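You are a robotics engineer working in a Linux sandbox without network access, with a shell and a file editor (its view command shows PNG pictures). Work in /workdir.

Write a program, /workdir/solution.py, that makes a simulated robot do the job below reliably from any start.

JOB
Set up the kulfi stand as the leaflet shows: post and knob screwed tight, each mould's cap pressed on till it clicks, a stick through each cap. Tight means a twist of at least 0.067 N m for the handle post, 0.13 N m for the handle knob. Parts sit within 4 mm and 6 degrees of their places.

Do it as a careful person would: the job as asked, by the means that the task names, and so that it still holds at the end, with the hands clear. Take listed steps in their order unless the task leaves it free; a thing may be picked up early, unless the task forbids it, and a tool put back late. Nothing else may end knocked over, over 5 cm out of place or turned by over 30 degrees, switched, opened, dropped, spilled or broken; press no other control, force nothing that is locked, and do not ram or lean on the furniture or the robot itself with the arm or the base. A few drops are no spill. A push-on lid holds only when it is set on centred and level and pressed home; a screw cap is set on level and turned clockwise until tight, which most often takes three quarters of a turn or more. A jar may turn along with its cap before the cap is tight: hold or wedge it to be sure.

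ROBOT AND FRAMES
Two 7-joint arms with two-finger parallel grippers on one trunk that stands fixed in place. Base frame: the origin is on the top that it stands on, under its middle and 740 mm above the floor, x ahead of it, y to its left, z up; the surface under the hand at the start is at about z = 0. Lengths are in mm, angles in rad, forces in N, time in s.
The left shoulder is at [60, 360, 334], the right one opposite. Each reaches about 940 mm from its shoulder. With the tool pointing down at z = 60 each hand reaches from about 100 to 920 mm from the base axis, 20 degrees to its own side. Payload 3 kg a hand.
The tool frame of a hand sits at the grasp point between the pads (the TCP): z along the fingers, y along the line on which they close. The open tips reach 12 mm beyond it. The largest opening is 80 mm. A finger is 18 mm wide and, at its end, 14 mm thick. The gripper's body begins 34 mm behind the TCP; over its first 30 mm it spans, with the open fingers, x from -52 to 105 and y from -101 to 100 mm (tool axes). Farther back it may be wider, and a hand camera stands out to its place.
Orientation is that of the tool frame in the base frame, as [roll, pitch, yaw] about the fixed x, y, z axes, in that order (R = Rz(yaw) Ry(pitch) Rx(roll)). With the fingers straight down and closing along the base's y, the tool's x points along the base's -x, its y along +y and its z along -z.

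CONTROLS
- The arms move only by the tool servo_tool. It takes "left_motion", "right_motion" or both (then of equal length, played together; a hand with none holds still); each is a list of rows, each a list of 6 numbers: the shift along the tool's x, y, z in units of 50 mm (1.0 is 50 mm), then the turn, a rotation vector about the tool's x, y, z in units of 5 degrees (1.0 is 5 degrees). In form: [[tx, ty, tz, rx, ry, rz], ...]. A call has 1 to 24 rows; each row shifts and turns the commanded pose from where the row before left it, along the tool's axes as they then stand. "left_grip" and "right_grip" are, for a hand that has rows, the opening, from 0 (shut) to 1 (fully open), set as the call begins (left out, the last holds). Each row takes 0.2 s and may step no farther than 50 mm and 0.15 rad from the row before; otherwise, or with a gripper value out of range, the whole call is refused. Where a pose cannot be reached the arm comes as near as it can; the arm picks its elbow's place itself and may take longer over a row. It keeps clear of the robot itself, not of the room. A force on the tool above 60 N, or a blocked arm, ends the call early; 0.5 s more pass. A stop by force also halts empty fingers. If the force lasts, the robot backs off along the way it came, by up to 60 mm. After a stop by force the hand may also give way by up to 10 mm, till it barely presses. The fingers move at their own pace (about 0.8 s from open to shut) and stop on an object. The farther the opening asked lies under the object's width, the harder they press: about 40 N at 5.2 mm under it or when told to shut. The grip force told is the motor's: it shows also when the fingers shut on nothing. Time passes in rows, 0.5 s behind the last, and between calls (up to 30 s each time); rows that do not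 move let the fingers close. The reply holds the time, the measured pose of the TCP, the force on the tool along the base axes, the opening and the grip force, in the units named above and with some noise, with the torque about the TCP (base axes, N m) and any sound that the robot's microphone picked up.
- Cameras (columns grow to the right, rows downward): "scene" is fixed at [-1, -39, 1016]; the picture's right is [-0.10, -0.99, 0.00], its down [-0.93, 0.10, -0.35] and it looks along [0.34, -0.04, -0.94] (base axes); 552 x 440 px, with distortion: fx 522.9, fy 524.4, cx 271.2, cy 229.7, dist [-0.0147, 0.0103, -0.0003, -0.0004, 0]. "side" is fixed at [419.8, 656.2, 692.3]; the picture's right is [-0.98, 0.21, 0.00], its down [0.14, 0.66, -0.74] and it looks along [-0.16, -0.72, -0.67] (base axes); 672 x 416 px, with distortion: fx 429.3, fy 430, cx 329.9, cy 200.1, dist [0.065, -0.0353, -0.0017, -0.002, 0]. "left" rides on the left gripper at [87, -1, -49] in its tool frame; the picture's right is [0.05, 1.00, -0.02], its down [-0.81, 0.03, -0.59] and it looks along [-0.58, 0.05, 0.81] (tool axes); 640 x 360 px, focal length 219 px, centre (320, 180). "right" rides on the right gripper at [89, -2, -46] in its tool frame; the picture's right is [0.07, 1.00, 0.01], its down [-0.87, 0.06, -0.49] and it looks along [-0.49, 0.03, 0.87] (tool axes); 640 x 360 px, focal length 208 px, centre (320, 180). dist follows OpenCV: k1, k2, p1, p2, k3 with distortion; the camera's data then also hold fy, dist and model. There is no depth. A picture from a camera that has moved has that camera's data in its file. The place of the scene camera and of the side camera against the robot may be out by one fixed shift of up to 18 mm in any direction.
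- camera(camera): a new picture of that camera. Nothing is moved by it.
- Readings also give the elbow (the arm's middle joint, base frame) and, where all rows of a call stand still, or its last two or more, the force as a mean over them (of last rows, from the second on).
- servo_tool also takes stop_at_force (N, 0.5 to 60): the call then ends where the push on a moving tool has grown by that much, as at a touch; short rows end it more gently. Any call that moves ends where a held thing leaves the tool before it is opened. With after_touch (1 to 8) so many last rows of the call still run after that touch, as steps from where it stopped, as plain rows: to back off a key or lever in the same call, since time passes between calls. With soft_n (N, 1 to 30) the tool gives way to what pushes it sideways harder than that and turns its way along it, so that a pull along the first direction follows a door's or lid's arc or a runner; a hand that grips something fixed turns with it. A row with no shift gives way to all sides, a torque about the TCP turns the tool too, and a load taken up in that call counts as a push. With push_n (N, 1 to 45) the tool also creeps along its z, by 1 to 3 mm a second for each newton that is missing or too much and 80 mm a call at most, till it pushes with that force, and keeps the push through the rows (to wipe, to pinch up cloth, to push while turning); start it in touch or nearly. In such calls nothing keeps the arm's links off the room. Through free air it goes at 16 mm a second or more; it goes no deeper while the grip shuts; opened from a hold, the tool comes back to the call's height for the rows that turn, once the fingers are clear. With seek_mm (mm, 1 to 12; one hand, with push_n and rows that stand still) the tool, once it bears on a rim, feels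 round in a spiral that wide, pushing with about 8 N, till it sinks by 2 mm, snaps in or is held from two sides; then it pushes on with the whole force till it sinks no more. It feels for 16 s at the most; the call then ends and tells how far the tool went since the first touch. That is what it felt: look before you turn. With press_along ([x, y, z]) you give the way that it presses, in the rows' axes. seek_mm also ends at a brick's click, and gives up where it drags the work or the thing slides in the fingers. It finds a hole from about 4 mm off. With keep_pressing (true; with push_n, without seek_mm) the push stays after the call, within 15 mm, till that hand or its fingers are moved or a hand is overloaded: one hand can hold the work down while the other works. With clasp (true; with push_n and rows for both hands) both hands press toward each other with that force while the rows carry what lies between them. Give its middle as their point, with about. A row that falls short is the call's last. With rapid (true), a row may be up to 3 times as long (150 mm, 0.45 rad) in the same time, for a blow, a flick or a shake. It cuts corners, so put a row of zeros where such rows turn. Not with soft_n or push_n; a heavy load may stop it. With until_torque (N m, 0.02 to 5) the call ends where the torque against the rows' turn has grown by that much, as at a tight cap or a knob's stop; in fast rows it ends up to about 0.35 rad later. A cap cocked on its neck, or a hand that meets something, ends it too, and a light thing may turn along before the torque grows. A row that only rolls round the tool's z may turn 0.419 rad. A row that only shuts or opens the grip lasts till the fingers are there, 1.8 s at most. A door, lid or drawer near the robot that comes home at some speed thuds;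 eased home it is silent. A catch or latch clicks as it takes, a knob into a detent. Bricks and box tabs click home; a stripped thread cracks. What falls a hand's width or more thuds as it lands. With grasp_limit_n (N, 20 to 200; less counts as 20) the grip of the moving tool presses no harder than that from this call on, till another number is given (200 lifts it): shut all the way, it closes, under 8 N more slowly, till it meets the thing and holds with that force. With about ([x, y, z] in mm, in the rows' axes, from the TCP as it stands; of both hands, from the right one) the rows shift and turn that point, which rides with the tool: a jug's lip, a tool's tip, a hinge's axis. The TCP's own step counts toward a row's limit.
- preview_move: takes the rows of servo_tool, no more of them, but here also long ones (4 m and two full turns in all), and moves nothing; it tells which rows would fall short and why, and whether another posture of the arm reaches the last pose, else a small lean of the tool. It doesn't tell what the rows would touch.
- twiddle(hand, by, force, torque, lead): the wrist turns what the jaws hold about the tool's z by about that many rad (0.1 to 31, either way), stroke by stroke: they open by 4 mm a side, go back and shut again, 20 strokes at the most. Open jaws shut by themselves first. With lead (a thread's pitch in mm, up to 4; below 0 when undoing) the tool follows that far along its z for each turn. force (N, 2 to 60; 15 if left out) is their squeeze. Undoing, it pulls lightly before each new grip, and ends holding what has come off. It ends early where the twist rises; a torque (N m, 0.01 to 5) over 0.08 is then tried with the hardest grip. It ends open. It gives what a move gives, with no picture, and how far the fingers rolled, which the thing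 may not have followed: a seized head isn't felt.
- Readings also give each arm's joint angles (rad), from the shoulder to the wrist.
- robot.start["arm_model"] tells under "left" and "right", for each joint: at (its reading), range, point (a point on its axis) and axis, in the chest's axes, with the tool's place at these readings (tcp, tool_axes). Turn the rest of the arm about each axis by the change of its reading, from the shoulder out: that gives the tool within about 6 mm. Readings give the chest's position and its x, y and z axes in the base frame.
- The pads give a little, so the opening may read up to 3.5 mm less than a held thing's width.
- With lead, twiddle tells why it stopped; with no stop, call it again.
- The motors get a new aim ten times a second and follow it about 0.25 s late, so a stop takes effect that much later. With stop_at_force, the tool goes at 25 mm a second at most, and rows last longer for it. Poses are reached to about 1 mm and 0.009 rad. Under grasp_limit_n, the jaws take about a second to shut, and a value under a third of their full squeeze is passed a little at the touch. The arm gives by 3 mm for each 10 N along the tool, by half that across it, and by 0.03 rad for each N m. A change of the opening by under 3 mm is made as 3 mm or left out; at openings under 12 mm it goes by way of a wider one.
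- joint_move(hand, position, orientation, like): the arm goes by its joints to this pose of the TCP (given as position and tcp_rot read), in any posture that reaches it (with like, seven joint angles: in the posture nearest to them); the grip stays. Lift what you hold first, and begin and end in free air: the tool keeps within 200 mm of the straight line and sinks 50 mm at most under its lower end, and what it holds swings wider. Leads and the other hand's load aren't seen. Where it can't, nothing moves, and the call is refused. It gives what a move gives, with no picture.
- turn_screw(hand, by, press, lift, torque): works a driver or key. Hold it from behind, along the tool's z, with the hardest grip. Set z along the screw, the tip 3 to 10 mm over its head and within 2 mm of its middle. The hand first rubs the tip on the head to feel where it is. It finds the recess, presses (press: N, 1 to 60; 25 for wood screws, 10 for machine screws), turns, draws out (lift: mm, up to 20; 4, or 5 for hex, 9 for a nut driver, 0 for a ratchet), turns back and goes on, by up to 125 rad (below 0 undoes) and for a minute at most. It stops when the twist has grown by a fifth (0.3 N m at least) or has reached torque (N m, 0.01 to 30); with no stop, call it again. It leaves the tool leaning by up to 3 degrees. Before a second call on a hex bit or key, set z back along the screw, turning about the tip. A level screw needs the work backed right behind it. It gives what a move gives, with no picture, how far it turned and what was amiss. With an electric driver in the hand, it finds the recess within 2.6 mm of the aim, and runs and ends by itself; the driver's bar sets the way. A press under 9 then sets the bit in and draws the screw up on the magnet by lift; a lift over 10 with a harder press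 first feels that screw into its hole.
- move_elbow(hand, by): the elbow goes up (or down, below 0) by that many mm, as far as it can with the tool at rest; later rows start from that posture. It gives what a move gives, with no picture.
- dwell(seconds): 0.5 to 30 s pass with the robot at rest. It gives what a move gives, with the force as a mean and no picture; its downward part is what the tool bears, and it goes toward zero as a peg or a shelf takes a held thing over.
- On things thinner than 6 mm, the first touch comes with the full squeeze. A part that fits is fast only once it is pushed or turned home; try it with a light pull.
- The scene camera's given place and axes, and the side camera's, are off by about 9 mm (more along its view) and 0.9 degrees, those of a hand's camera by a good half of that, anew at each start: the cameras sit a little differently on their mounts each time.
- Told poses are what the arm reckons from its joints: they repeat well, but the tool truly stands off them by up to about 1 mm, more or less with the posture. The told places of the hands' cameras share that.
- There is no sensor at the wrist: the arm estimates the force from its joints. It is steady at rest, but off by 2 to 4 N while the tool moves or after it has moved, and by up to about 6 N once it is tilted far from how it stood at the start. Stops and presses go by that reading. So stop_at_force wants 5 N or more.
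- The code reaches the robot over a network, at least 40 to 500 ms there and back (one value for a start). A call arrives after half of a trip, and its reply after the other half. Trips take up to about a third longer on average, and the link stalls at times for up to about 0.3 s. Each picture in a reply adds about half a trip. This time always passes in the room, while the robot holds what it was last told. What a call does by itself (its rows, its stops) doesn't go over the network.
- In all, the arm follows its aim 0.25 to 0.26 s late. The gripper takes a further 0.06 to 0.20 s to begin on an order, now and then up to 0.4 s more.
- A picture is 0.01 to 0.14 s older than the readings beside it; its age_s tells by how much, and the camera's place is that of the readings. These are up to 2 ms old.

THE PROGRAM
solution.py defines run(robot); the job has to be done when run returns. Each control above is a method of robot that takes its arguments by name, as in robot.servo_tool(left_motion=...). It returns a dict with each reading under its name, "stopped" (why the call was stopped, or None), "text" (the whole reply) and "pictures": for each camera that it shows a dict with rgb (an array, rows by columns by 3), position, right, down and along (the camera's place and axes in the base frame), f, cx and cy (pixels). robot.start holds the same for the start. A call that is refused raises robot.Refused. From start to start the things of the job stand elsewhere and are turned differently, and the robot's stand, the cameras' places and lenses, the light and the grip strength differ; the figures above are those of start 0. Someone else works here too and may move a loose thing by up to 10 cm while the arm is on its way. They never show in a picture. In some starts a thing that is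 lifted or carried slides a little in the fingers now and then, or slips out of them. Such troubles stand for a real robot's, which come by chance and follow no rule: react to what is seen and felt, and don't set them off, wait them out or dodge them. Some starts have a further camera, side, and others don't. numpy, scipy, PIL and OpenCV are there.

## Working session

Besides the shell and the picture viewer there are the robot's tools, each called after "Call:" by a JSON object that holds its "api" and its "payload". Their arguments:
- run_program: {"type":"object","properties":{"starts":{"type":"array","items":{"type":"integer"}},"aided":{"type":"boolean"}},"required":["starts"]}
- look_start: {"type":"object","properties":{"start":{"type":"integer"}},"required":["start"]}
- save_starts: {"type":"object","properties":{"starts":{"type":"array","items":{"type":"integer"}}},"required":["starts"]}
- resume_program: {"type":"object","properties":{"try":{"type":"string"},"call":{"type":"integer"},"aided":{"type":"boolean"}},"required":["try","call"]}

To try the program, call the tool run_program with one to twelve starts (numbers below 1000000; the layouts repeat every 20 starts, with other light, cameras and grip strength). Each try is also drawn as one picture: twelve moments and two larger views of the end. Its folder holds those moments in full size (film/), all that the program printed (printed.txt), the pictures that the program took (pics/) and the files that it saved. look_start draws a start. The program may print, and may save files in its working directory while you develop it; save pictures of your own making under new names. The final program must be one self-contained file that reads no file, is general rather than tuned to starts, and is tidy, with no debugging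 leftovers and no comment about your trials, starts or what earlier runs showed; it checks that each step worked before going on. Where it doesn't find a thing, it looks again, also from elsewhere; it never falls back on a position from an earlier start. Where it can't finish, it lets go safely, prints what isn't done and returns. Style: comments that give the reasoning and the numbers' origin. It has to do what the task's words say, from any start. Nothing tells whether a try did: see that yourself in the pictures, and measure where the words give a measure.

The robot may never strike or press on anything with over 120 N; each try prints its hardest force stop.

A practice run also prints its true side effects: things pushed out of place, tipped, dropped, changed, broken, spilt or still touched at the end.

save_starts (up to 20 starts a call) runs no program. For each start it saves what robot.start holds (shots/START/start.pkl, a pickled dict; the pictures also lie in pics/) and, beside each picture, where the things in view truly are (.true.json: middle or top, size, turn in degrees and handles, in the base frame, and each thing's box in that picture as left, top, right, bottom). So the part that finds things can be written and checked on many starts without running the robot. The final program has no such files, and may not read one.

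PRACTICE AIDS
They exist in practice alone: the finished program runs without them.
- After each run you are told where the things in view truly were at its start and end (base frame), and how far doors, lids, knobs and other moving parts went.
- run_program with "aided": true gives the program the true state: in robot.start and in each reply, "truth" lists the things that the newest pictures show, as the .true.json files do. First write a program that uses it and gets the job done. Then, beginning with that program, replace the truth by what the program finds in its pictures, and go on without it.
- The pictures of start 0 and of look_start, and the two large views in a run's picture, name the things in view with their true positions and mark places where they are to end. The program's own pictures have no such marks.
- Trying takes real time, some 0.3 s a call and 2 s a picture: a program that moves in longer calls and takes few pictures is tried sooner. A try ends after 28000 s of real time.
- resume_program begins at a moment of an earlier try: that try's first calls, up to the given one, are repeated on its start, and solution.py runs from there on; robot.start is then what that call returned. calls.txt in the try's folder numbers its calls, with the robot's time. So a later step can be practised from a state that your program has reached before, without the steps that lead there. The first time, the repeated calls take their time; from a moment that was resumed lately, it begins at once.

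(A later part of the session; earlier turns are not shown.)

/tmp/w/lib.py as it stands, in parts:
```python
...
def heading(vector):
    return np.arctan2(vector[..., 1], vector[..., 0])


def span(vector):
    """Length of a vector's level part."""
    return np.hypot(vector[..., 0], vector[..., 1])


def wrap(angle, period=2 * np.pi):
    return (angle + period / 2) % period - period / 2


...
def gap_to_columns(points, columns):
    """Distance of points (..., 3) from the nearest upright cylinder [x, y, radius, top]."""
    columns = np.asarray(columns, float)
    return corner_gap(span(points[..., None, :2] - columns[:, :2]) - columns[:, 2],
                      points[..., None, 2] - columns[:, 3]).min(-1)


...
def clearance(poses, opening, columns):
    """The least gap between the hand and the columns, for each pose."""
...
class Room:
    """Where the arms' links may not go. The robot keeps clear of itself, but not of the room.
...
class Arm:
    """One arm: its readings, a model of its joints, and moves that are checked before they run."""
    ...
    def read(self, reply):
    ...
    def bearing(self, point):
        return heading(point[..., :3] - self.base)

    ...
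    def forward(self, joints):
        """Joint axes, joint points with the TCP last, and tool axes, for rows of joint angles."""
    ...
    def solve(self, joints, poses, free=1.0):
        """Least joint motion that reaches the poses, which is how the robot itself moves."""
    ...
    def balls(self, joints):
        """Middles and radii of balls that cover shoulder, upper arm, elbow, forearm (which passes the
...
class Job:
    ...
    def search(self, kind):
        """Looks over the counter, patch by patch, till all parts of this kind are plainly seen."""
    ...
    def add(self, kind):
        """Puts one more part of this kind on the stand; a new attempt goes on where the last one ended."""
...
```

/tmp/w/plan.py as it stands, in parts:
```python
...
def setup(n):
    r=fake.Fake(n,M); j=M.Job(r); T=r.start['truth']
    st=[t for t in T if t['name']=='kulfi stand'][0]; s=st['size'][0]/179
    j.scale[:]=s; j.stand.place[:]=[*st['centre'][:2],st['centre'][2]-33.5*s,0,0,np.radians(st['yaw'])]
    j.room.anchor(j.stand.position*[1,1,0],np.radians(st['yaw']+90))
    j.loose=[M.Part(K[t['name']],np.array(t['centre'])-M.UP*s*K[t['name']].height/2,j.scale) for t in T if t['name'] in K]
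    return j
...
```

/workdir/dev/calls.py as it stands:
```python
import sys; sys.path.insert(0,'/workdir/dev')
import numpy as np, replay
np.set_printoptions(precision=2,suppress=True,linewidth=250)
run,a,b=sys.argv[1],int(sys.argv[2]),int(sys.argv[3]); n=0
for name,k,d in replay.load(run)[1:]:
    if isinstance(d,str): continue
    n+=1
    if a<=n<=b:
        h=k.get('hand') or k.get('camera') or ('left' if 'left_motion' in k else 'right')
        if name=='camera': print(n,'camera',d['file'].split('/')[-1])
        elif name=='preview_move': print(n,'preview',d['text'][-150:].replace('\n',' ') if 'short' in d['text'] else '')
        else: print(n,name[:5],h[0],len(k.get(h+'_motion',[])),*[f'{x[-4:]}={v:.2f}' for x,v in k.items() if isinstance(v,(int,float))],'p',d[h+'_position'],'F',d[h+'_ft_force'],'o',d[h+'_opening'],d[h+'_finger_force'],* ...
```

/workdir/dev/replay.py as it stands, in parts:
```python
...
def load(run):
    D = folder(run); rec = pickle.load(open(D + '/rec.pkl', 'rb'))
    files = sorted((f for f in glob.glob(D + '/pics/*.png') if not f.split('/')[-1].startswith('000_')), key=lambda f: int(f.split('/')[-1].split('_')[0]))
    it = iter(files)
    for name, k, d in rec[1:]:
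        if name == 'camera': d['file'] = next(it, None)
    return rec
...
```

```bash
cd /tmp/w && cat > ref2.py <<'E'
import sys,re,glob,pickle; sys.path.insert(0,'/workdir/dev')
import numpy as np, types, lib as M
from scipy.spatial.transform import Rotation as R
np.set_printoptions(precision=2,suppress=True,linewidth=220)
out=[]
for D in sorted(glob.glob('/workdir/runs/03*')):
    try: rec=pickle.load(open(D+'/rec.pkl','rb'))
    except Exception: continue
    r=types.SimpleNamespace(start=rec[0][2]); A={h:M.Arm(r,h,M.Room()) for h in ('left','right')}; A['left'].other,A['right'].other=A['right'],A['left']; last={}
    for name,k,d in rec[1:]:
        if name=='joint_move' or name=='preview_move' and not isinstance(d,str) and 'would meet' in d['text']:
            for h,a in A.items():
                if h in last: a.read(last[h])
        if name=='joint_move':
            a=A[k['hand']]; out.append((D[-11:],'jm',a.name,'no' if isinstance(d,str) else 'ok',np.array(k['like'] if isinstance(d,str) else d[a.name+'_joint angles']),a.other.joints,a.joints))
        if name=='preview_move' and not isinstance(d,str) and 'would meet' in d['text']:
            m=re.search(r'\(row (\d+): the arm would meet (.*?); short by ([\d.]+) mm and ([\d.]+)',d['text'])
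            if m:
                h='left' if 'left_motion' in k else 'right'; a=A[h]; p,X,q=a.position,a.axes,a.joints[None]
                for row in k[h+'_motion'][:int(m[1])]:
                    q0=q; row=np.array(row); p=p+X@row[:3]*50; X=X@R.from_rotvec(np.radians(5*row[3:])).as_matrix()
                    pose=np.array([*p,M.heading(X[:,1])-np.pi/2,np.arctan2(X[2,0],-X[2,2])]); q=a.solve(q,pose[None])[0]
                s=1-min(1,float(m[3])/max(np.linalg.norm(row[:3])*50,1))
                out.append((D[-11:],'pv',h,m[2],(q0+(q-q0)*s)[0],a.other.joints,q[0]))
        if isinstance(d,str): continue
        for h in A:
            if h+'_joint angles' in d: last[h]=d
pickle.dump(out,open('self.pkl','wb'))
import collections; print(collections.Counter((o[1],o[3]) for o in out))
E
python3 ref2.py; cat > ref3.py <<'E'
from plan import *
import pickle
j=setup(0); A={'left':j.left,'right':j.right}; out=pickle.load(open('self.pkl','rb')); seen=set()
N='u1 u2 u3 s- s+ e- e+ wb w f1 f2 fb h1 h2 y+ y- cam'.split()
for run,how,h,res,q,qo,q2 in out:
    a=A[h]; c,r=a.balls(q[None]); e,_=a.other.balls(qo[None]); c=c[0]; D=M.cdist(c,e[0])-r-r[:,None]; i,k=np.unravel_index(D.argmin(),D.shape)
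    col=np.hypot(M.span(c-a.other.base),np.maximum(c[:,2]-334,0))-r; own=(np.hypot(M.span(c-a.base),np.maximum(c[:,2]-334,0))-r)[7:]
    ms=np.minimum(M.gap_to_columns(c,M.Room.MAST),np.hypot(c[:,0]+(c[:,2]-100)/4,c[:,1])-25)-r
    key=(how,res,N[i],N[k],round(D.min()/12),round(min(own.min(),120)/12),round(min(ms.min(),90)/15))
    if key not in seen and (res!='ok' or D.min()<75 or col.min()<130 or ms.min()<40 or own.min()<75):
        seen.add(key); print(how,res[:9].ljust(9),run[2:3]+run[-2:],h[0],f'arm {D.min():.0f} {N[i]}/{N[k]} col {col.min():.0f} {N[col.argmin()]} own {own.min():.0f} {N[own.argmin()+7]} z{c[own.argmin()+7,2]:.0f} mast {ms.min():.0f} {N[ms.argmin()]} z{c[ms.argmin(),2]:.0f} q4 {q[3]:.2f}')
E
python3 ref3.py | sort | awk '{k=$1$2$3; if (c[$1$2substr($3,1,1)]++<26) print}'
```

```text
Counter({('jm', 'ok'): 4419, ('pv', 'the other arm'): 380, ('pv', "the robot's body"): 275, ('jm', 'no'): 144})
jm no        241 r arm 465 s+/s- col 589 s+ own 175 w z377 mast 236 s+ z334 q4 2.98
jm no        243 l arm 24 wb/s+ col 139 wb own 354 f1 z523 mast 125 e- z456 q4 0.93
jm no        243 l arm 8 wb/s+ col 133 wb own 360 f1 z571 mast 140 e- z518 q4 1.34
jm no        243 r arm 478 s+/s- col 600 s+ own 173 w z367 mast 241 u3 z585 q4 2.99
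jm no        244 r arm 80 w/s- col 145 y- own 359 f1 z579 mast 137 e+ z536 q4 1.52
jm no        248 r arm 33 h2/s- col 162 h1 own 326 f2 z598 mast 49 cam z311 q4 2.21
jm no        249 r arm 353 y+/s- col 473 y+ own 175 cam z297 mast 173 y+ z237 q4 2.77
jm no        249 r arm 61 h1/s- col 143 h1 own 352 f1 z615 mast 146 e+ z581 q4 1.81
jm no        555 r arm 10 y+/s- col 138 y+ own 331 f2 z601 mast 113 cam z312 q4 2.18
jm no        555 r arm 23 h2/s- col 157 h1 own 330 f2 z595 mast 59 y+ z284 q4 2.19
jm no        555 r arm 24 y-/s- col 127 y- own 330 f2 z591 mast 27 y+ z288 q4 2.19
jm no        555 r arm 26 y-/u2 col 180 y- own 351 f1 z699 mast 35 w z574 q4 1.84
jm no        555 r arm 36 h1/s- col 143 h1 own 344 f1 z650 mast 21 cam z310 q4 2.01
jm no        555 r arm 39 h2/s- col 169 h1 own 321 f2 z599 mast 53 cam z311 q4 2.25
jm no        555 r arm 51 h1/u2 col 173 h1 own 344 f1 z654 mast 19 f2 z584 q4 2.00
jm no        668 l arm 26 h1/s+ col 148 h1 own 335 f2 z568 mast 96 fb z470 q4 2.15
jm no        668 r arm 36 h1/s- col 152 y+ own 318 f2 z580 mast 35 cam z294 q4 2.27
jm no        668 r arm 48 h2/s- col 161 h1 own 326 f2 z598 mast 51 cam z311 q4 2.21
jm no        669 r arm 29 cam/s- col 117 cam own 357 f1 z598 mast 142 e+ z558 q4 1.65
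jm no        669 r arm 29 y+/s- col 122 y+ own 356 f1 z586 mast 224 s+ z334 q4 1.68
jm no        675 r arm 45 h1/s- col 142 cam own 314 f2 z551 mast 47 y- z204 q4 2.29
jm no        675 r arm 47 h1/s- col 147 cam own 312 f2 z542 mast 56 y- z192 q4 2.31
jm no        675 r arm 52 h1/s- col 160 h1 own 307 f2 z536 mast 36 y+ z214 q4 2.34
jm no        675 r arm 62 h1/s- col 167 h1 own 310 f2 z539 mast 28 y- z166 q4 2.32
jm no        686 l arm 253 e-/e+ col 370 e- own 121 cam z263 mast 92 u3 z461 q4 2.87
jm no        686 l arm 430 h1/y+ col 573 y- own 129 cam z237 mast 217 y- z162 q4 2.75
jm no        686 l arm 530 s+/s+ col 657 s+ own 130 cam z236 mast 270 s+ z334 q4 2.73
jm no        686 r arm 45 cam/s- col 148 cam own 347 f1 z507 mast 112 e+ z433 q4 0.73
jm no        686 r arm 62 h2/s- col 169 y- own 359 f1 z584 mast 154 e+ z541 q4 1.51
jm ok        240 l arm 226 h1/s+ col 356 h1 own 131 cam z309 mast 37 h1 z408 q4 2.92
jm ok        241 l arm 221 h1/s+ col 347 h1 own 141 cam z308 mast 35 h1 z408 q4 2.90
jm ok        243 l arm 36 y-/s+ col 142 y- own 356 f1 z611 mast 159 e- z569 q4 1.66
jm ok        243 l arm 49 wb/s+ col 173 wb own 360 f1 z576 mast 158 e- z522 q4 1.31
jm ok        243 l arm 63 y-/s+ col 194 y- own 360 f1 z601 mast 170 e- z541 q4 1.30
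jm ok        243 l arm 73 y+/s+ col 182 y+ own 306 f2 z564 mast 127 wb z366 q4 2.35
jm ok        243 l arm 75 cam/s+ col 192 cam own 337 f2 z577 mast 184 fb z500 q4 2.14
jm ok        244 r arm 72 y+/s- col 160 y+ own 357 f1 z606 mast 163 e+ z563 q4 1.63
jm ok        244 r arm 74 h1/s- col 174 y+ own 321 f2 z561 mast 160 cam z224 q4 2.25
jm ok        248 l arm 220 y-/s+ col 326 y- own 223 cam z310 mast 33 y- z281 q4 2.81
jm ok        248 l arm 225 h1/u2 col 350 h1 own 175 cam z310 mast 22 y- z280 q4 2.87
jm ok        248 l arm 242 h1/s+ col 352 y- own 199 cam z310 mast 21 y- z280 q4 2.88
jm ok        248 l arm 283 h1/u3 col 437 y+ own 186 w z451 mast 26 h1 z484 q4 2.95
jm ok        248 l arm 36 wb/s+ col 160 wb own 357 f1 z606 mast 158 e- z562 q4 1.62
jm ok        248 l arm 57 h1/s+ col 177 h1 own 306 fb z491 mast 28 wb z405 q4 2.30
jm ok        248 l arm 73 y-/s+ col 191 y- own 344 f1 z659 mast 184 fb z520 q4 2.02
jm ok        248 r arm 24 y+/s- col 141 y+ own 295 f2 z597 mast 52 cam z312 q4 2.42
jm ok        248 r arm 46 y+/s- col 151 y+ own 318 f2 z580 mast 35 cam z293 q4 2.27
jm ok        249 l arm 60 h2/cam col 138 wb own 360 f1 z587 mast 147 e- z537 q4 1.42
jm ok        249 l arm 68 h1/w col 205 wb own 356 f1 z631 mast 180 e- z585 q4 1.69
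jm ok        249 r arm 127 h1/s- col 256 h1 own 245 cam z309 mast 22 y+ z260 q4 2.59
jm ok        249 r arm 203 h1/s- col 335 h1 own 157 cam z309 mast 19 h1 z409 q4 2.85
jm ok        249 r arm 34 y+/y- col 159 cam own 359 f1 z553 mast 150 e+ z493 q4 1.15
jm ok        250 r arm 206 h1/s- col 333 h1 own 215 cam z311 mast 34 y+ z261 q4 2.77
jm ok        266 r arm 74 y-/s- col 176 y- own 304 f2 z556 mast 194 w z369 q4 2.36
jm ok        541 l arm 210 h1/s+ col 342 h1 own 145 cam z308 mast 30 h1 z406 q4 2.88
jm ok        543 l arm 15 y-/s+ col 141 y- own 360 f1 z613 mast 156 e- z555 q4 1.40
jm ok        543 l arm 54 wb/s+ col 170 wb own 356 f1 z529 mast 144 e- z465 q4 1.01
jm ok        544 l arm 42 h1/y+ col 280 wb own 344 f1 z642 mast 217 e- z612 q4 2.01
jm ok        544 r arm 37 h1/s- col 161 h1 own 329 f2 z572 mast 123 y+ z244 q4 2.19
jm ok        544 r arm 40 y+/s- col 158 y+ own 354 f1 z651 mast 178 e+ z603 q4 1.75
jm ok        544 r arm 61 h1/s- col 185 h1 own 321 f2 z589 mast 85 y+ z260 q4 2.25
jm ok        551 r arm 105 h1/s- col 235 h1 own 279 f2 z596 mast 27 y+ z261 q4 2.51
jm ok        555 l arm 195 y+/s+ col 329 y+ own 162 fb z508 mast 18 h1 z475 q4 2.88
jm ok        555 l arm 196 y-/s+ col 317 y- own 232 cam z310 mast 33 y- z281 q4 2.79
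jm ok        555 l arm 238 y+/s+ col 369 y+ own 167 y- z393 mast 27 h1 z545 q4 2.79
jm ok        555 l arm 238 y-/s+ col 359 y- own 191 cam z309 mast 31 y- z280 q4 2.90
jm ok        555 l arm 243 h1/s+ col 363 h1 own 171 cam z310 mast 23 h1 z449 q4 2.89
jm ok        555 l arm 243 y+/s+ col 372 y+ own 155 y- z321 mast 22 h1 z465 q4 2.91
jm ok        555 l arm 249 y+/s+ col 382 y+ own 176 cam z358 mast 22 h1 z503 q4 2.83
jm ok        555 l arm 284 y+/s+ col 412 y+ own 172 cam z347 mast 19 y+ z317 q4 2.83
jm ok        555 l arm 290 y+/s+ col 421 y+ own 151 cam z365 mast 34 h1 z521 q4 2.90
jm ok        555 l arm 295 y+/s+ col 416 y+ own 198 y- z344 mast 19 y+ z339 q4 2.76
jm ok        555 l arm 295 y+/s+ col 423 y+ own 121 y- z373 mast 39 y+ z391 q4 2.91
jm ok        555 l arm 300 y+/s+ col 426 y+ own 123 y- z345 mast 30 h1 z473 q4 2.92
jm ok        555 l arm 307 y+/s+ col 435 y+ own 192 w z449 mast 22 h1 z481 q4 2.93
jm ok        555 l arm 310 y+/s+ col 428 y+ own 219 cam z311 mast 36 y+ z282 q4 2.75
jm ok        555 l arm 313 y+/s+ col 431 y+ own 217 cam z309 mast 39 y+ z279 q4 2.75
jm ok        555 l arm 327 y+/u3 col 452 y+ own 202 y- z450 mast 22 y+ z457 q4 2.62
jm ok        555 l arm 350 h1/s+ col 457 h1 own 206 w z431 mast 31 h1 z448 q4 2.88
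jm ok        555 l arm 73 y-/s+ col 179 y- own 282 f2 z588 mast 22 cam z309 q4 2.50
jm ok        663 l arm 2 h1/y+ col 175 wb own 360 f1 z575 mast 159 e- z521 q4 1.32
jm ok        663 l arm 30 wb/s+ col 152 wb own 360 f1 z568 mast 149 e- z515 q4 1.31
jm ok        663 l arm 46 wb/u2 col 165 wb own 356 f1 z640 mast 165 e- z592 q4 1.69
jm ok        663 l arm 58 y+/s+ col 190 y+ own 323 f2 z608 mast 92 wb z427 q4 2.24
jm ok        663 l arm 59 h1/s+ col 173 h1 own 317 fb z464 mast 84 wb z372 q4 2.28
jm ok        665 l arm 56 h1/y+ col 254 wb own 355 f1 z618 mast 206 e- z579 q4 1.73
jm ok        665 r arm 65 h1/wb col 319 y+ own 348 f1 z687 mast 234 s+ z334 q4 1.92
jm ok        668 l arm 301 h1/u3 col 419 y+ own 225 cam z310 mast 28 y+ z280 q4 2.73
jm ok        668 l arm 52 y-/s+ col 183 y- own 346 f1 z671 mast 181 fb z547 q4 1.98
jm ok        668 l arm 58 h1/u2 col 201 y+ own 286 fb z506 mast 52 wb z420 q4 2.43
jm ok        668 r arm 28 y+/s- col 140 y+ own 346 f1 z651 mast 184 e+ z614 q4 1.96
jm ok        668 r arm 36 h1/s- col 152 y+ own 318 f2 z580 mast 34 cam z293 q4 2.27
jm ok        668 r arm 37 y+/s- col 143 y+ own 295 f2 z597 mast 50 cam z312 q4 2.42
jm ok        669 l arm 247 h1/s+ col 358 h1 own 172 cam z309 mast 30 y- z260 q4 2.89
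jm ok        669 r arm 134 y+/s- col 261 y+ own 246 f2 z611 mast 32 cam z311 q4 2.71
jm ok        669 r arm 191 h1/s- col 322 y+ own 232 fb z502 mast 40 y+ z260 q4 2.72
jm ok        669 r arm 50 y+/s- col 120 y+ own 358 f1 z545 mast 223 s+ z334 q4 1.59
jm ok        669 r arm 54 cam/s- col 140 y+ own 359 f1 z492 mast 221 s+ z334 q4 1.51
jm ok        669 r arm 55 cam/s- col 140 cam own 356 f1 z532 mast 135 e+ z469 q4 1.00
jm ok        671 l arm 20 y-/s+ col 122 y- own 312 f2 z580 mast 84 y+ z259 q4 2.31
jm ok        671 l arm 49 h2/s+ col 133 y- own 301 fb z369 mast 19 wb z261 q4 2.26
jm ok        671 l arm 51 h1/s+ col 130 y+ own 317 fb z345 mast 14 wb z236 q4 2.17
jm ok        671 l arm 56 h1/s+ col 114 y- own 297 fb z388 mast 64 wb z280 q4 2.31
jm ok        671 l arm 58 y-/s+ col 126 y- own 273 fb z408 mast 74 wb z301 q4 2.41
jm ok        671 l arm 60 h1/s+ col 147 y+ own 302 fb z345 mast 10 wb z234 q4 2.24
jm ok        671 l arm 62 h1/s+ col 117 y- own 297 fb z405 mast 70 wb z299 q4 2.33
pv the other 111 l arm 14 h2/s+ col 140 h2 own 319 f2 z565 mast 66 wb z398 q4 2.26
pv the other 111 l arm 14 h2/s+ col 144 h2 own 313 f2 z565 mast 45 wb z390 q4 2.30
pv the other 111 l arm 15 y-/s+ col 124 y- own 314 f2 z572 mast 40 wb z393 q4 2.30
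pv the other 111 l arm 16 h1/s+ col 143 h1 own 315 fb z439 mast 91 wb z345 q4 2.20
pv the other 111 l arm 17 h2/s+ col 128 y- own 302 f2 z542 mast 18 wb z342 q4 2.37
pv the other 111 l arm 17 h2/s+ col 138 h2 own 333 f2 z572 mast 90 fb z493 q4 2.16
pv the other 111 l arm 18 y+/s+ col 125 y+ own 294 f2 z578 mast 19 wb z384 q4 2.43
pv the other 111 l arm 18 y-/s+ col 127 y- own 330 f2 z573 mast 84 wb z407 q4 2.19
pv the other 111 l arm 19 h2/s+ col 131 y- own 319 f2 z577 mast 53 wb z407 q4 2.26
pv the other 111 l arm 19 y+/s+ col 127 y+ own 299 f2 z582 mast 34 wb z407 q4 2.39
pv the other 111 l arm 21 y-/s+ col 121 y- own 314 f2 z579 mast 86 wb z408 q4 2.29
pv the other 111 l arm 22 y-/s+ col 118 y- own 305 f2 z576 mast 56 wb z386 q4 2.35
pv the other 111 l arm 23 y-/s+ col 121 y- own 305 f2 z573 mast 68 wb z382 q4 2.35
pv the other 111 l arm 23 y-/s+ col 122 y- own 302 f2 z580 mast 36 wb z390 q4 2.37
pv the other 111 l arm 30 y+/s+ col 123 y+ own 308 f2 z578 mast 54 wb z390 q4 2.33
pv the other 111 r arm 0 h1/s- col 120 y+ own 344 f1 z560 mast 146 y- z154 q4 2.00
pv the other 111 r arm 12 h1/s- col 106 cam own 344 f1 z602 mast 161 y- z221 q4 2.01
pv the other 111 r arm 13 y-/s- col 109 y- own 351 f1 z629 mast 187 e+ z599 q4 1.84
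pv the other 111 r arm 16 y+/s- col 96 y+ own 344 f1 z623 mast 198 cam z250 q4 2.01
pv the other 111 r arm 19 h1/s- col 99 h1 own 357 f1 z527 mast 183 e+ z522 q4 1.64
pv the other 111 r arm 19 y+/s- col 91 y+ own 345 f1 z582 mast 195 cam z224 q4 2.00
pv the other 111 r arm 22 h2/s- col 117 y+ own 343 f1 z614 mast 193 cam z225 q4 2.03
pv the other 111 r arm 31 h1/s- col 98 y+ own 358 f1 z524 mast 183 e+ z518 q4 1.61
pv the other 111 r arm 37 cam/s- col 109 cam own 357 f1 z579 mast 214 e+ z562 q4 1.62
pv the other 111 r arm 49 w/s- col 101 y- own 358 f1 z571 mast 170 e+ z546 q4 1.60
pv the other 111 r arm 50 h1/s- col 115 y- own 357 f1 z582 mast 182 e+ z559 q4 1.65
pv the robot 015 l arm 124 h1/s+ col 250 h1 own 208 cam z273 mast -0 wb z347 q4 2.60
pv the robot 015 l arm 124 h1/s+ col 258 h1 own 198 cam z288 mast -21 wb z367 q4 2.66
pv the robot 015 l arm 131 h1/s+ col 265 h1 own 193 cam z283 mast -23 wb z365 q4 2.69
pv the robot 015 l arm 135 h1/s+ col 266 h1 own 195 cam z278 mast 3 wb z364 q4 2.67
pv the robot 015 l arm 138 h1/s+ col 271 h1 own 186 cam z273 mast -19 wb z363 q4 2.72
pv the robot 015 l arm 147 h1/s+ col 280 h1 own 186 cam z273 mast -16 wb z358 q4 2.73
pv the robot 015 l arm 154 wb/s+ col 278 h1 own 207 y+ z171 mast -0 y- z171 q4 2.60
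pv the robot 015 l arm 159 h1/s+ col 293 h1 own 174 cam z254 mast -8 wb z351 q4 2.78
pv the robot 015 l arm 161 h1/s+ col 294 h1 own 186 cam z286 mast -3 h1 z344 q4 2.77
pv the robot 015 l arm 169 h1/s+ col 301 h1 own 184 cam z210 mast -8 wb z328 q4 2.83
pv the robot 015 l arm 171 wb/s+ col 299 wb own 181 y+ z139 mast -11 y- z139 q4 2.66
pv the robot 015 l arm 174 h1/s+ col 307 h1 own 180 cam z284 mast -4 h1 z353 q4 2.81
pv the robot 015 l arm 181 wb/s+ col 313 wb own 178 y+ z147 mast -10 y- z147 q4 2.73
pv the robot 015 l arm 182 h1/s+ col 315 h1 own 164 cam z237 mast -5 h1 z328 q4 2.86
pv the robot 015 l arm 182 h1/s+ col 315 h1 own 182 cam z286 mast -13 h1 z356 q4 2.83
pv the robot 015 l arm 187 h1/s+ col 319 h1 own 187 cam z179 mast -3 h2 z200 q4 2.88
pv the robot 015 l arm 197 wb/s+ col 331 wb own 174 y+ z154 mast -10 y- z154 q4 2.80
pv the robot 015 l arm 203 h1/s+ col 337 h1 own 159 cam z213 mast -5 h1 z329 q4 2.93
pv the robot 015 l arm 213 h1/s+ col 345 h1 own 184 w z287 mast -5 h1 z293 q4 2.94
pv the robot 015 l arm 216 h1/s+ col 346 h1 own 184 w z273 mast -29 y- z113 q4 2.93
pv the robot 015 l arm 218 wb/s+ col 350 h1 own 170 y+ z159 mast -9 y- z159 q4 2.88
pv the robot 015 l arm 223 h1/s+ col 356 h1 own 163 cam z176 mast -8 h1 z314 q4 2.98
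pv the robot 015 l arm 232 h1/s+ col 365 h1 own 148 cam z239 mast -6 h1 z355 q4 2.99
pv the robot 015 l arm 239 h1/s+ col 372 h1 own 159 cam z186 mast -10 h1 z324 q4 3.00
pv the robot 015 l arm 253 h1/s+ col 371 y+ own 167 w z304 mast -12 h1 z311 q4 3.00
pv the robot 015 l arm 263 y+/s+ col 383 y+ own 126 w z387 mast 44 h1 z396 q4 3.13
```

```bash
cd /tmp/w && cat > ref4.py <<'E'
from plan import *
import pickle
j=setup(0); A={'left':j.left,'right':j.right}; out=pickle.load(open('self.pkl','rb')); seen=set()
N='u1 u2 u3 s- s+ e- e+ wb w f1 f2 fb h1 h2 y+ y- cam'.split()
for run,how,h,res,q,qo,q2 in out:
    if 'body' not in res: continue
    a=A[h]; c,r=a.balls(q[None]); c=c[0]; own=(np.hypot(M.span(c-a.base),np.maximum(c[:,2]-334,0))-r)[7:]
    ms=np.minimum(M.gap_to_columns(c,M.Room.MAST),np.hypot(c[:,0]+(c[:,2]-100)/4,c[:,1])-25)-r
    _,p,X=a.forward(q[None]); X=X[0]; pose=np.array([*p[0,7],M.heading(X[:,1])-np.pi/2,np.arctan2(X[2,0],-X[2,2])]); key=(h,*(pose/[40,40,60,1,.4]).round())
    if ms.min()>12 and key not in seen:
        seen.add(key); print(run,h[0],pose,f'turn {M.wrap(pose[3]-a.bearing(pose)):.1f} r {M.span(pose[:3]-a.base):.0f} own {own.min():.0f} {N[own.argmin()+7]} z{c[own.argmin()+7,2]:.0f} rods {M.clearance([pose],30,[[*a.base[:2],0,400]])[0]:.0f} mast {ms.min():.0f}',q)
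E
python3 ref4.py | head -30; cd /workdir; f() { sed 's/  */ /g; s/\[ /[/g; s/ \]/]/g; s/(V,V,V)//; s/row [0-9]* (row/(row/' | cut -c1-${1:-170}; }; grep -E "ROLLED|swing|REFUSED|TROUBLE|says no" runs/036_start71/log.txt | f 190 | awk '{k=$3$4$5$6; if ($3!="robot" || c[k]++<2) print}' | head -24; python3 dev/calls.py 036_start75 405 415 q | cut -c1-170
```

```text
030_start15 l [ 84.39 134.26 180.42  -2.66   0.31] turn -1.2 r 227 own 124 w z392 rods 99 mast 64 [ 1.41 -0.75  0.31  3.14 -0.07  0.89 -0.99]
031_start11 l [273.7  344.42  66.79  -1.9    0.9 ] turn -1.8 r 214 own 82 wb z260 rods 99 mast 174 [ 0.54  0.07  0.05  3.01 -1.27  0.92 -0.06]
031_start11 l [256.74 347.35  66.72   1.51   0.9 ] turn 1.6 r 197 own 100 y+ z107 rods 99 mast 221 [ 0.19  0.12 -0.61  2.98  1.06  1.    0.04]
031_start11 l [268.3  348.13  64.16  -4.51   0.9 ] turn 1.8 r 209 own 95 y+ z105 rods 99 mast 222 [ 0.1   0.1  -0.55  3.02  1.3   0.96  0.03]
031_start11 l [257.07 308.04  85.23  -1.9    1.  ] turn -1.6 r 204 own 103 y- z120 rods 99 mast 131 [ 0.61  0.07  0.24  2.97 -1.    1.07 -0.09]
031_start11 l [258.87 347.4   98.42  -1.63   1.  ] turn -1.6 r 199 own 104 y- z133 rods 99 mast 190 [ 0.53  0.    0.13  2.98 -0.9   1.09 -0.15]
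031_start11 l [256.63 346.08  79.82   1.51   1.01] turn 1.6 r 197 own 101 y+ z114 rods 99 mast 222 [ 0.14  0.14 -0.63  2.95  1.    1.13  0.04]
031_start11 l [256.69 385.77  79.27  -4.51   1.  ] turn 1.6 r 198 own 98 y+ z114 rods 99 mast 223 [ 0.07  0.13 -0.77  2.96  1.06  1.12  0.03]
031_start11 r [222.38 260.25  82.57   1.32  -0.45] turn 0.0 r 641 own 341 f1 z543 rods 99 mast 153 [ 1.1   0.61  0.11  2.08 -0.8   0.01  0.66]
031_start11 r [231.07 291.9   76.95  -4.71  -0.45] turn 0.3 r 674 own 345 f1 z532 rods 99 mast 140 [ 1.19  0.67  0.16  1.99  0.4   0.06 -0.67]
031_start11 r [243.3  338.81  61.22  -4.45  -0.45] turn 0.5 r 722 own 354 f1 z504 rods 99 mast 142 [ 1.14  0.81  0.2   1.74  0.43  0.24 -0.98]
031_start11 r [219.34 247.19  82.05   1.31  -0.2 ] turn -0.0 r 628 own 343 f1 z554 rods 99 mast 149 [ 0.89  0.61  0.4   2.03 -0.56  0.39  0.39]
031_start11 r [215.68 233.27  86.37  -0.26   0.  ] turn -1.6 r 613 own 347 f1 z555 rods 99 mast 156 [ 0.76  0.65  0.57  1.95 -0.53  0.69  1.92]
031_start11 r [222.9  260.62  85.24   0.01   0.  ] turn -1.3 r 642 own 351 f1 z542 rods 99 mast 191 [ 0.81  0.72  0.54  1.83 -0.52  0.74  1.63]
031_start11 r [244.81 344.12  58.61   0.53   0.  ] turn -0.8 r 728 own 360 f1 z478 rods 99 mast 173 [ 0.97  0.98  0.46  1.38 -0.49  0.9   1.03]
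031_start11 r [222.76 264.24  82.48  -4.7   -0.  ] turn 0.3 r 645 own 352 f1 z545 rods 99 mast 191 [ 0.9   0.7   0.44  1.82 -0.43  0.72  0.  ]
031_start11 r [231.51 295.71  74.98  -4.44  -0.  ] turn 0.5 r 678 own 356 f1 z524 rods 99 mast 185 [ 0.95  0.79  0.42  1.67 -0.42  0.77 -0.28]
031_start11 r [245.72 348.01  34.8   -4.18   0.  ] turn 0.8 r 732 own 360 f1 z463 rods 99 mast 155 [ 1.04  1.02  0.37  1.34 -0.42  0.86 -0.58]
031_start11 r [222.9  260.02  90.85  -1.57   0.  ] turn -2.9 r 641 own 351 f1 z560 rods 99 mast 165 [ 1.08  0.63  0.25  1.85 -0.23  0.69 -3.26]
031_start11 r [254.7  345.98  32.32  -0.26   0.2 ] turn -1.6 r 732 own 360 f1 z461 rods 99 mast 160 [ 1.03  1.02  0.32  1.33 -0.1   0.84  1.53]
031_start11 r [219.14 246.2   83.28  -1.83   0.2 ] turn -3.1 r 627 own 342 f1 z561 rods 99 mast 165 [ 1.11  0.56  0.19  2.06 -0.27  0.34 -2.95]
031_start11 r [216.67 236.42 108.35  -2.09   0.45] turn 2.9 r 617 own 338 f1 z575 rods 99 mast 182 [ 1.04  0.5   0.18  2.13 -1.12  0.16 -1.93]
031_start11 r [222.3  258.25  96.99  -1.83   0.45] turn -3.1 r 639 own 334 f2 z455 rods 99 mast 120 [ 1.38  0.55 -0.03  2.16  0.23 -0.02 -3.33]
031_start11 r [225.51 269.61 100.1   -1.82   0.7 ] turn -3.1 r 651 own 352 f1 z555 rods 99 mast 174 [ 1.06  0.65  0.16  1.8  -2.43 -0.01 -0.87]
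031_start11 r [  34.63 -216.06   57.92    0.79    0.9 ] turn -1.0 r 146 own 109 y- z99 rods 99 mast 53 [0.63 0.17 0.65 2.97 0.38 0.89 0.15]
031_start11 r [   8.15 -170.46  134.95    1.06    1.  ] turn -0.8 r 197 own 170 y- z170 rods 99 mast 28 [ 0.74 -0.    0.76  2.78  0.38  1.33  0.15]
031_start11 r [ 121.14 -118.51  200.67   -4.18    1.  ] turn 0.8 r 249 own 219 y+ z236 rods 99 mast 20 [ 0.82 -0.11  0.82  2.63 -0.33  1.52 -0.32]
031_start13 l [222.72 396.87  74.53  -0.94   0.9 ] turn -1.2 r 167 own 108 y- z115 rods 95 mast 220 [ 0.3   0.06 -0.05  2.97 -0.64  0.99 -0.09]
031_start13 l [202.4  415.36  69.72  -0.68   0.9 ] turn -1.0 r 153 own 106 y- z110 rods 96 mast 220 [ 0.22  0.08 -0.14  2.97 -0.56  0.97 -0.07]
031_start13 l [196.83 434.93  55.24  -4.6    0.9 ] turn 1.2 r 156 own 97 y+ z96 rods 85 mast 231 [-0.16  0.21 -0.74  2.95  0.85  1.03 -0.09]
[285 445s] robot says no right [246.78 348.47 25.23 0.83 0.] row 10,11,12 (row 10: the arm would meet the other arm; short by 9.0 mm and 0.122 rad; another posture of the arm reaches the las
[286 445s] robot says no right [246.78 348.47 25.23 3.97 0.] row 8,9,10,11,12,13,14,15,16,17,18,19,20,21,22,23,24 (row 8: the arm would meet the other arm; short by 1.0 mm and 0.07 rad; anot
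[295 445s] !! TROUBLE the right hand can't get at a knob that way in choose_grasp
[313 476s] < choose_grasp left True knob[247.27 347.42 2.71]  = [247.27 347.42 23.76 -5.5 0.1] ROLLED [0.01 0.2 -0.17 2.8 -2.76 -0.25 -2.89]
[324 497s] < swing [0.01 0.2 -0.17 2.8 -2.76 -0.25 -2.89] = True [-0.03 0.2 -0.12 2.79 -2.79 -0.25 -2.85]
[341 517s] < swing [0.32 -0.16 0. 2.79 -0.75 0.01 -2.38] = True [0.34 -0.15 -0.02 2.79 -0.79 0.01 -2.35]
[776 1133s] < swing [0.9 0.17 0. 2.15 -0. 1.32 0.] = True [0.95 0.17 -0.05 2.15 0.01 1.32 -0.01]
[778 1141s] < swing [0.9 0.17 0. 2.15 -0. 1.32 0.] = True [0.92 0.17 -0.01 2.15 0. 1.32 -0.]
[781 1147s] !! TROUBLE the right hand can't look there in survey
[785 1152s] < swing [1.01 0.12 0. 2.24 -0.31 1.21 -0.47] = True [0.92 0.12 0.09 2.24 -0.32 1.22 -0.46]
[787 1160s] < swing [1.01 0.12 0. 2.24 -0.31 1.21 -0.47] = True [0.89 0.12 0.12 2.24 -0.33 1.22 -0.45]
[790 1168s] < swing [0.56 0.12 0. 2.24 -0.31 1.21 -0.47] = True [0.63 0.12 -0.07 2.24 -0.3 1.21 -0.47]
[793 1173s] !! TROUBLE the right hand can't look there in survey
[797 1179s] < swing [1.01 0.12 0. 2.24 -0.31 1.21 -0.47] = True [0.99 0.12 0.02 2.24 -0.31 1.22 -0.47]
[905 1317s] !! TROUBLE a cap is no longer where it was in take
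[918 1335s] !! TROUBLE a cap is no longer where it was in nearest
[1078 1542s] robot says no left [49.49 -108.76 219.09 -0.14 0.3] row 23,24 (row 23: the arm would meet the other arm; short by 5.0 mm and 0.0 rad; no clear posture reaches the last pose from
[1087 1556s] robot says no left [73.09 -178.15 243. -1.55 0.] row 6,7,8,9,10,11,12,13,14,15 (row 6: the arm would meet the other arm; short by 10.0 mm and 0.105 rad; no clear posture reaches
[1092 1559s] < choose_grasp left True cap[25.56 -239.69 -3.71]  = [24.69 -240.03 12.98 -1.4 -0.45] ROLLED [1.5 0.5 0.02 2.17 -1.15 0.06 1.25]
[1099 1572s] < swing [1.5 0.5 0.02 2.17 -1.15 0.06 1.25] = True [1.5 0.5 0.01 2.17 -1.16 0.06 1.26]
[1100 1572s] !! TROUBLE the left arm can't roll its forearm there in take
[1107 1581s] < swing [0.9 -0.09 0. 2.54 0. 0.69 0.75] = True [0.93 -0.09 -0.03 2.54 0. 0.69 0.75]
[1112 1595s] < swing [0. -0.15 0. 2.56 -0. 1.23 0.] = True [0. -0.15 -0.01 2.56 0. 1.23 -0.]
[1115 1603s] < swing [0. -0.15 0. 2.56 -0. 1.23 0.] = True [0. -0.15 -0.01 2.56 0. 1.23 -0.]
405 joint l 0 p [32.1, 72.8, 126.2] F [0.5, 1.1, -0.1] o 41.8 0.1 q [ 1.36 -0.18  0.2   2.88 -2.63  0.02 -3.49]  
406 joint l 0 p [-25.9, 72.2, 101.1] F [0.6, 1.5, -0.2] o 41.8 0.0 q [ 1.42 -0.06  0.34  2.85 -2.56  0.11 -3.55]  
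407 preview 
408 servo l 8 p [-24.8, 72.4, 37.6] F [-0.1, 1.7, -0.3] o 41.8 0.0 q [ 1.37  0.21  0.39  2.8  -2.68  0.33 -3.45]  
409 camera 461_left.png
410 servo l 2 p [-26.2, 72.3, 34.8] F [0.4, 1.5, -1.1] o 41.8 0.1 q [ 1.38  0.22  0.39  2.8  -2.65  0.35 -3.47]  
411 servo l 2 p [-26.1, 72.2, 34.8] F [0.3, 1.0, -1.3] o 41.8 0.1 q [ 1.37  0.22  0.39  2.8  -2.67  0.34 -3.45]  
412 servo l 6 orce=7.00 p [-25.7, 71.5, 9.7] F [0.0, 1.0, -0.2] o 41.8 0.0 q [ 1.38  0.33  0.38  2.77 -2.69  0.43 -3.46]  
413 servo l 1 grip=0.00 p [-25.7, 71.6, 9.7] F [0.0, 1.0, -0.1] o 0.0 42.3 q [ 1.38  0.33  0.38  2.77 -2.69  0.43 -3.46]  
414 servo l 3 p [-25.7, 71.6, 9.7] F [0.0, 0.9, -0.2] o 0.0 42.1 q [ 1.38  0.33  0.38  2.77 -2.69  0.43 -3.46]  
415 servo l 1 grip=0.17 p [-25.7, 71.5, 9.7] F [0.0, 0.9, -0.2] o 13.9 0.1 q [ 1.38  0.33  0.38  2.77 -2.69  0.43 -3.46]  
```

```bash
cd /workdir; python3 - <<'E'
import sys; sys.path.insert(0,'/workdir/dev')
import numpy as np, replay
rec=[r for r in replay.load('036_start71')[1:] if not isinstance(r[2],str)]
for i,(n,k,d) in enumerate(rec):
    if i>1090 and n=='preview_move' and rec[i-1][0]=='joint_move' and 'short' in d['text']: print(i+1,[len(v) for v in k.values()],rec[i-1][2]['left_position'],d['text'][-330:].replace('\n',' '))
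print([(i+1,d['file'][-14:]) for i,(n,k,d) in enumerate(rec) if n=='camera' and 1070<i<1095])
E
grep -E "choose_part|choose_grasp|says no right" runs/036_start71/log.txt | tail -22 | sed 's/  */ /g' | cut -c1-200
```

```text
1100 [8] [25.6, -239.1, 92.8] left hand would fall short: row 1, 2, 3, 4, 5, 6, 7, 8 (row 1: the arm would meet the robot's body; short by 7.0 mm and 0.0 rad; no clear posture reaches the last pose from here; it does with the tool turned by [-0.157, -0.192, 0.087] rad about the base axes)
1153 [24] [268.6, 573.9, 300.8] left hand would fall short: row 23, 24 (row 23: the arm would meet the other arm; short by 11.0 mm and 0.017 rad; no clear posture reaches the last pose from here; it does with the tool turned by [-0.244, 0.035, 0.07] rad about the base axes)
1174 [8] [24.7, -239.6, 92.1] left hand would fall short: row 1, 2, 3, 4, 5, 6, 7, 8 (row 1: the arm would meet the robot's body; short by 9.0 mm and 0.0 rad; no clear posture reaches the last pose from here; it does with the tool turned by [-0.157, -0.192, 0.087] rad about the base axes)
1227 [24] [268.7, 575.0, 299.9] left hand would fall short: row 23, 24 (row 23: the arm would meet the other arm; short by 11.0 mm and 0.017 rad; no clear posture reaches the last pose from here; it does with the tool turned by [-0.244, 0.035, 0.07] rad about the base axes)
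1248 [8] [25.7, -239.1, 91.6] left hand would fall short: row 1, 2, 3, 4, 5, 6, 7, 8 (row 1: the arm would meet the robot's body; short by 9.0 mm and 0.0 rad; no clear posture reaches the last pose from here; it does with the tool turned by [-0.157, -0.192, 0.087] rad about the base axes)
[(1082, '/1144_left.png'), (1086, '/1148_left.png'), (1090, '/1152_left.png')]
[890 1299s] < choose_part cap = (right,False,cap[ 237.23 -258.01 2.85])
[902 1312s] < choose_grasp right False cap[ 237.43 -257.87 3.3 ] (V,V,V) = [ 237.47 -258.06 20.29 1. 0.6 ] 
[908 1323s] < choose_part cap = (right,False,cap[ 237.43 -257.87 3.3 ])
[919 1338s] < choose_part cap = (right,False,cap[ 275.4 -190.97 3.57])
[931 1349s] < choose_grasp right False cap[ 275.34 -190.92 3.79] (V,V,V) = [ 275.06 -190.88 19.91 1.19 0.3 ] 
[969 1400s] < choose_part cap = (right,False,cap[ 318.4 -290.42 4.03])
[981 1413s] < choose_grasp right False cap[ 318.66 -290.74 3.16] (V,V,V) = [ 318.92 -290.75 19.29 -0. 0.3 ] 
[1025 1469s] < choose_part cap = (right,False,cap[252.71 -93.75 2.95])
[1038 1484s] < choose_grasp right False cap[253.06 -93.78 4.01] (V,V,V) = [253.18 -93.93 20.73 0.86 0.45] 
[1071 1530s] < choose_part cap = (left,True,cap[ 26.37 -238.1 -3.74])
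[1092 1559s] < choose_grasp left True cap[ 25.56 -239.69 -3.71] (V,V,V) = [ 24.69 -240.03 12.98 -1.4 -0.45] ROLLED [ 1.5 0.5 0.02 2.17 -1.15 0.06 1.25]
[1107 1581s] < choose_part cap = (right,True,cap[ 25.56 -239.69 -3.71])
[1123 1618s] < choose_part cap = (right,False,cap[ 25.56 -239.69 -3.71])
[1134 1644s] < choose_part cap = (right,True,cap[ 25.56 -239.69 -3.71])
[1146 1672s] < choose_part cap = (left,True,cap[ 25.56 -239.69 -3.71])
[1166 1699s] < choose_grasp left True cap[ 25.36 -239.5 -4.35] (V,V,V) = [ 24.87 -239.91 12.36 -1.4 -0.45] ROLLED [ 1.5 0.5 0.01 2.17 -1.15 0.06 1.25]
[1181 1720s] < choose_part cap = (right,False,cap[ 25.36 -239.5 -4.35])
[1197 1756s] < choose_part cap = (right,True,cap[ 25.36 -239.5 -4.35])
[1208 1782s] < choose_part cap = (right,False,cap[ 25.36 -239.5 -4.35])
[1220 1810s] < choose_part cap = (left,True,cap[ 25.36 -239.5 -4.35])
[1240 1839s] < choose_grasp left True cap[ 25.34 -239.87 -4.81] (V,V,V) = [ 25.04 -240.11 11.91 -1.4 -0.45] ROLLED [ 1.5 0.5 0.01 2.17 -1.15 0.06 1.25]
[1255 1890s] < choose_part cap = (right,True,cap[ 25.34 -239.87 -4.81])
```

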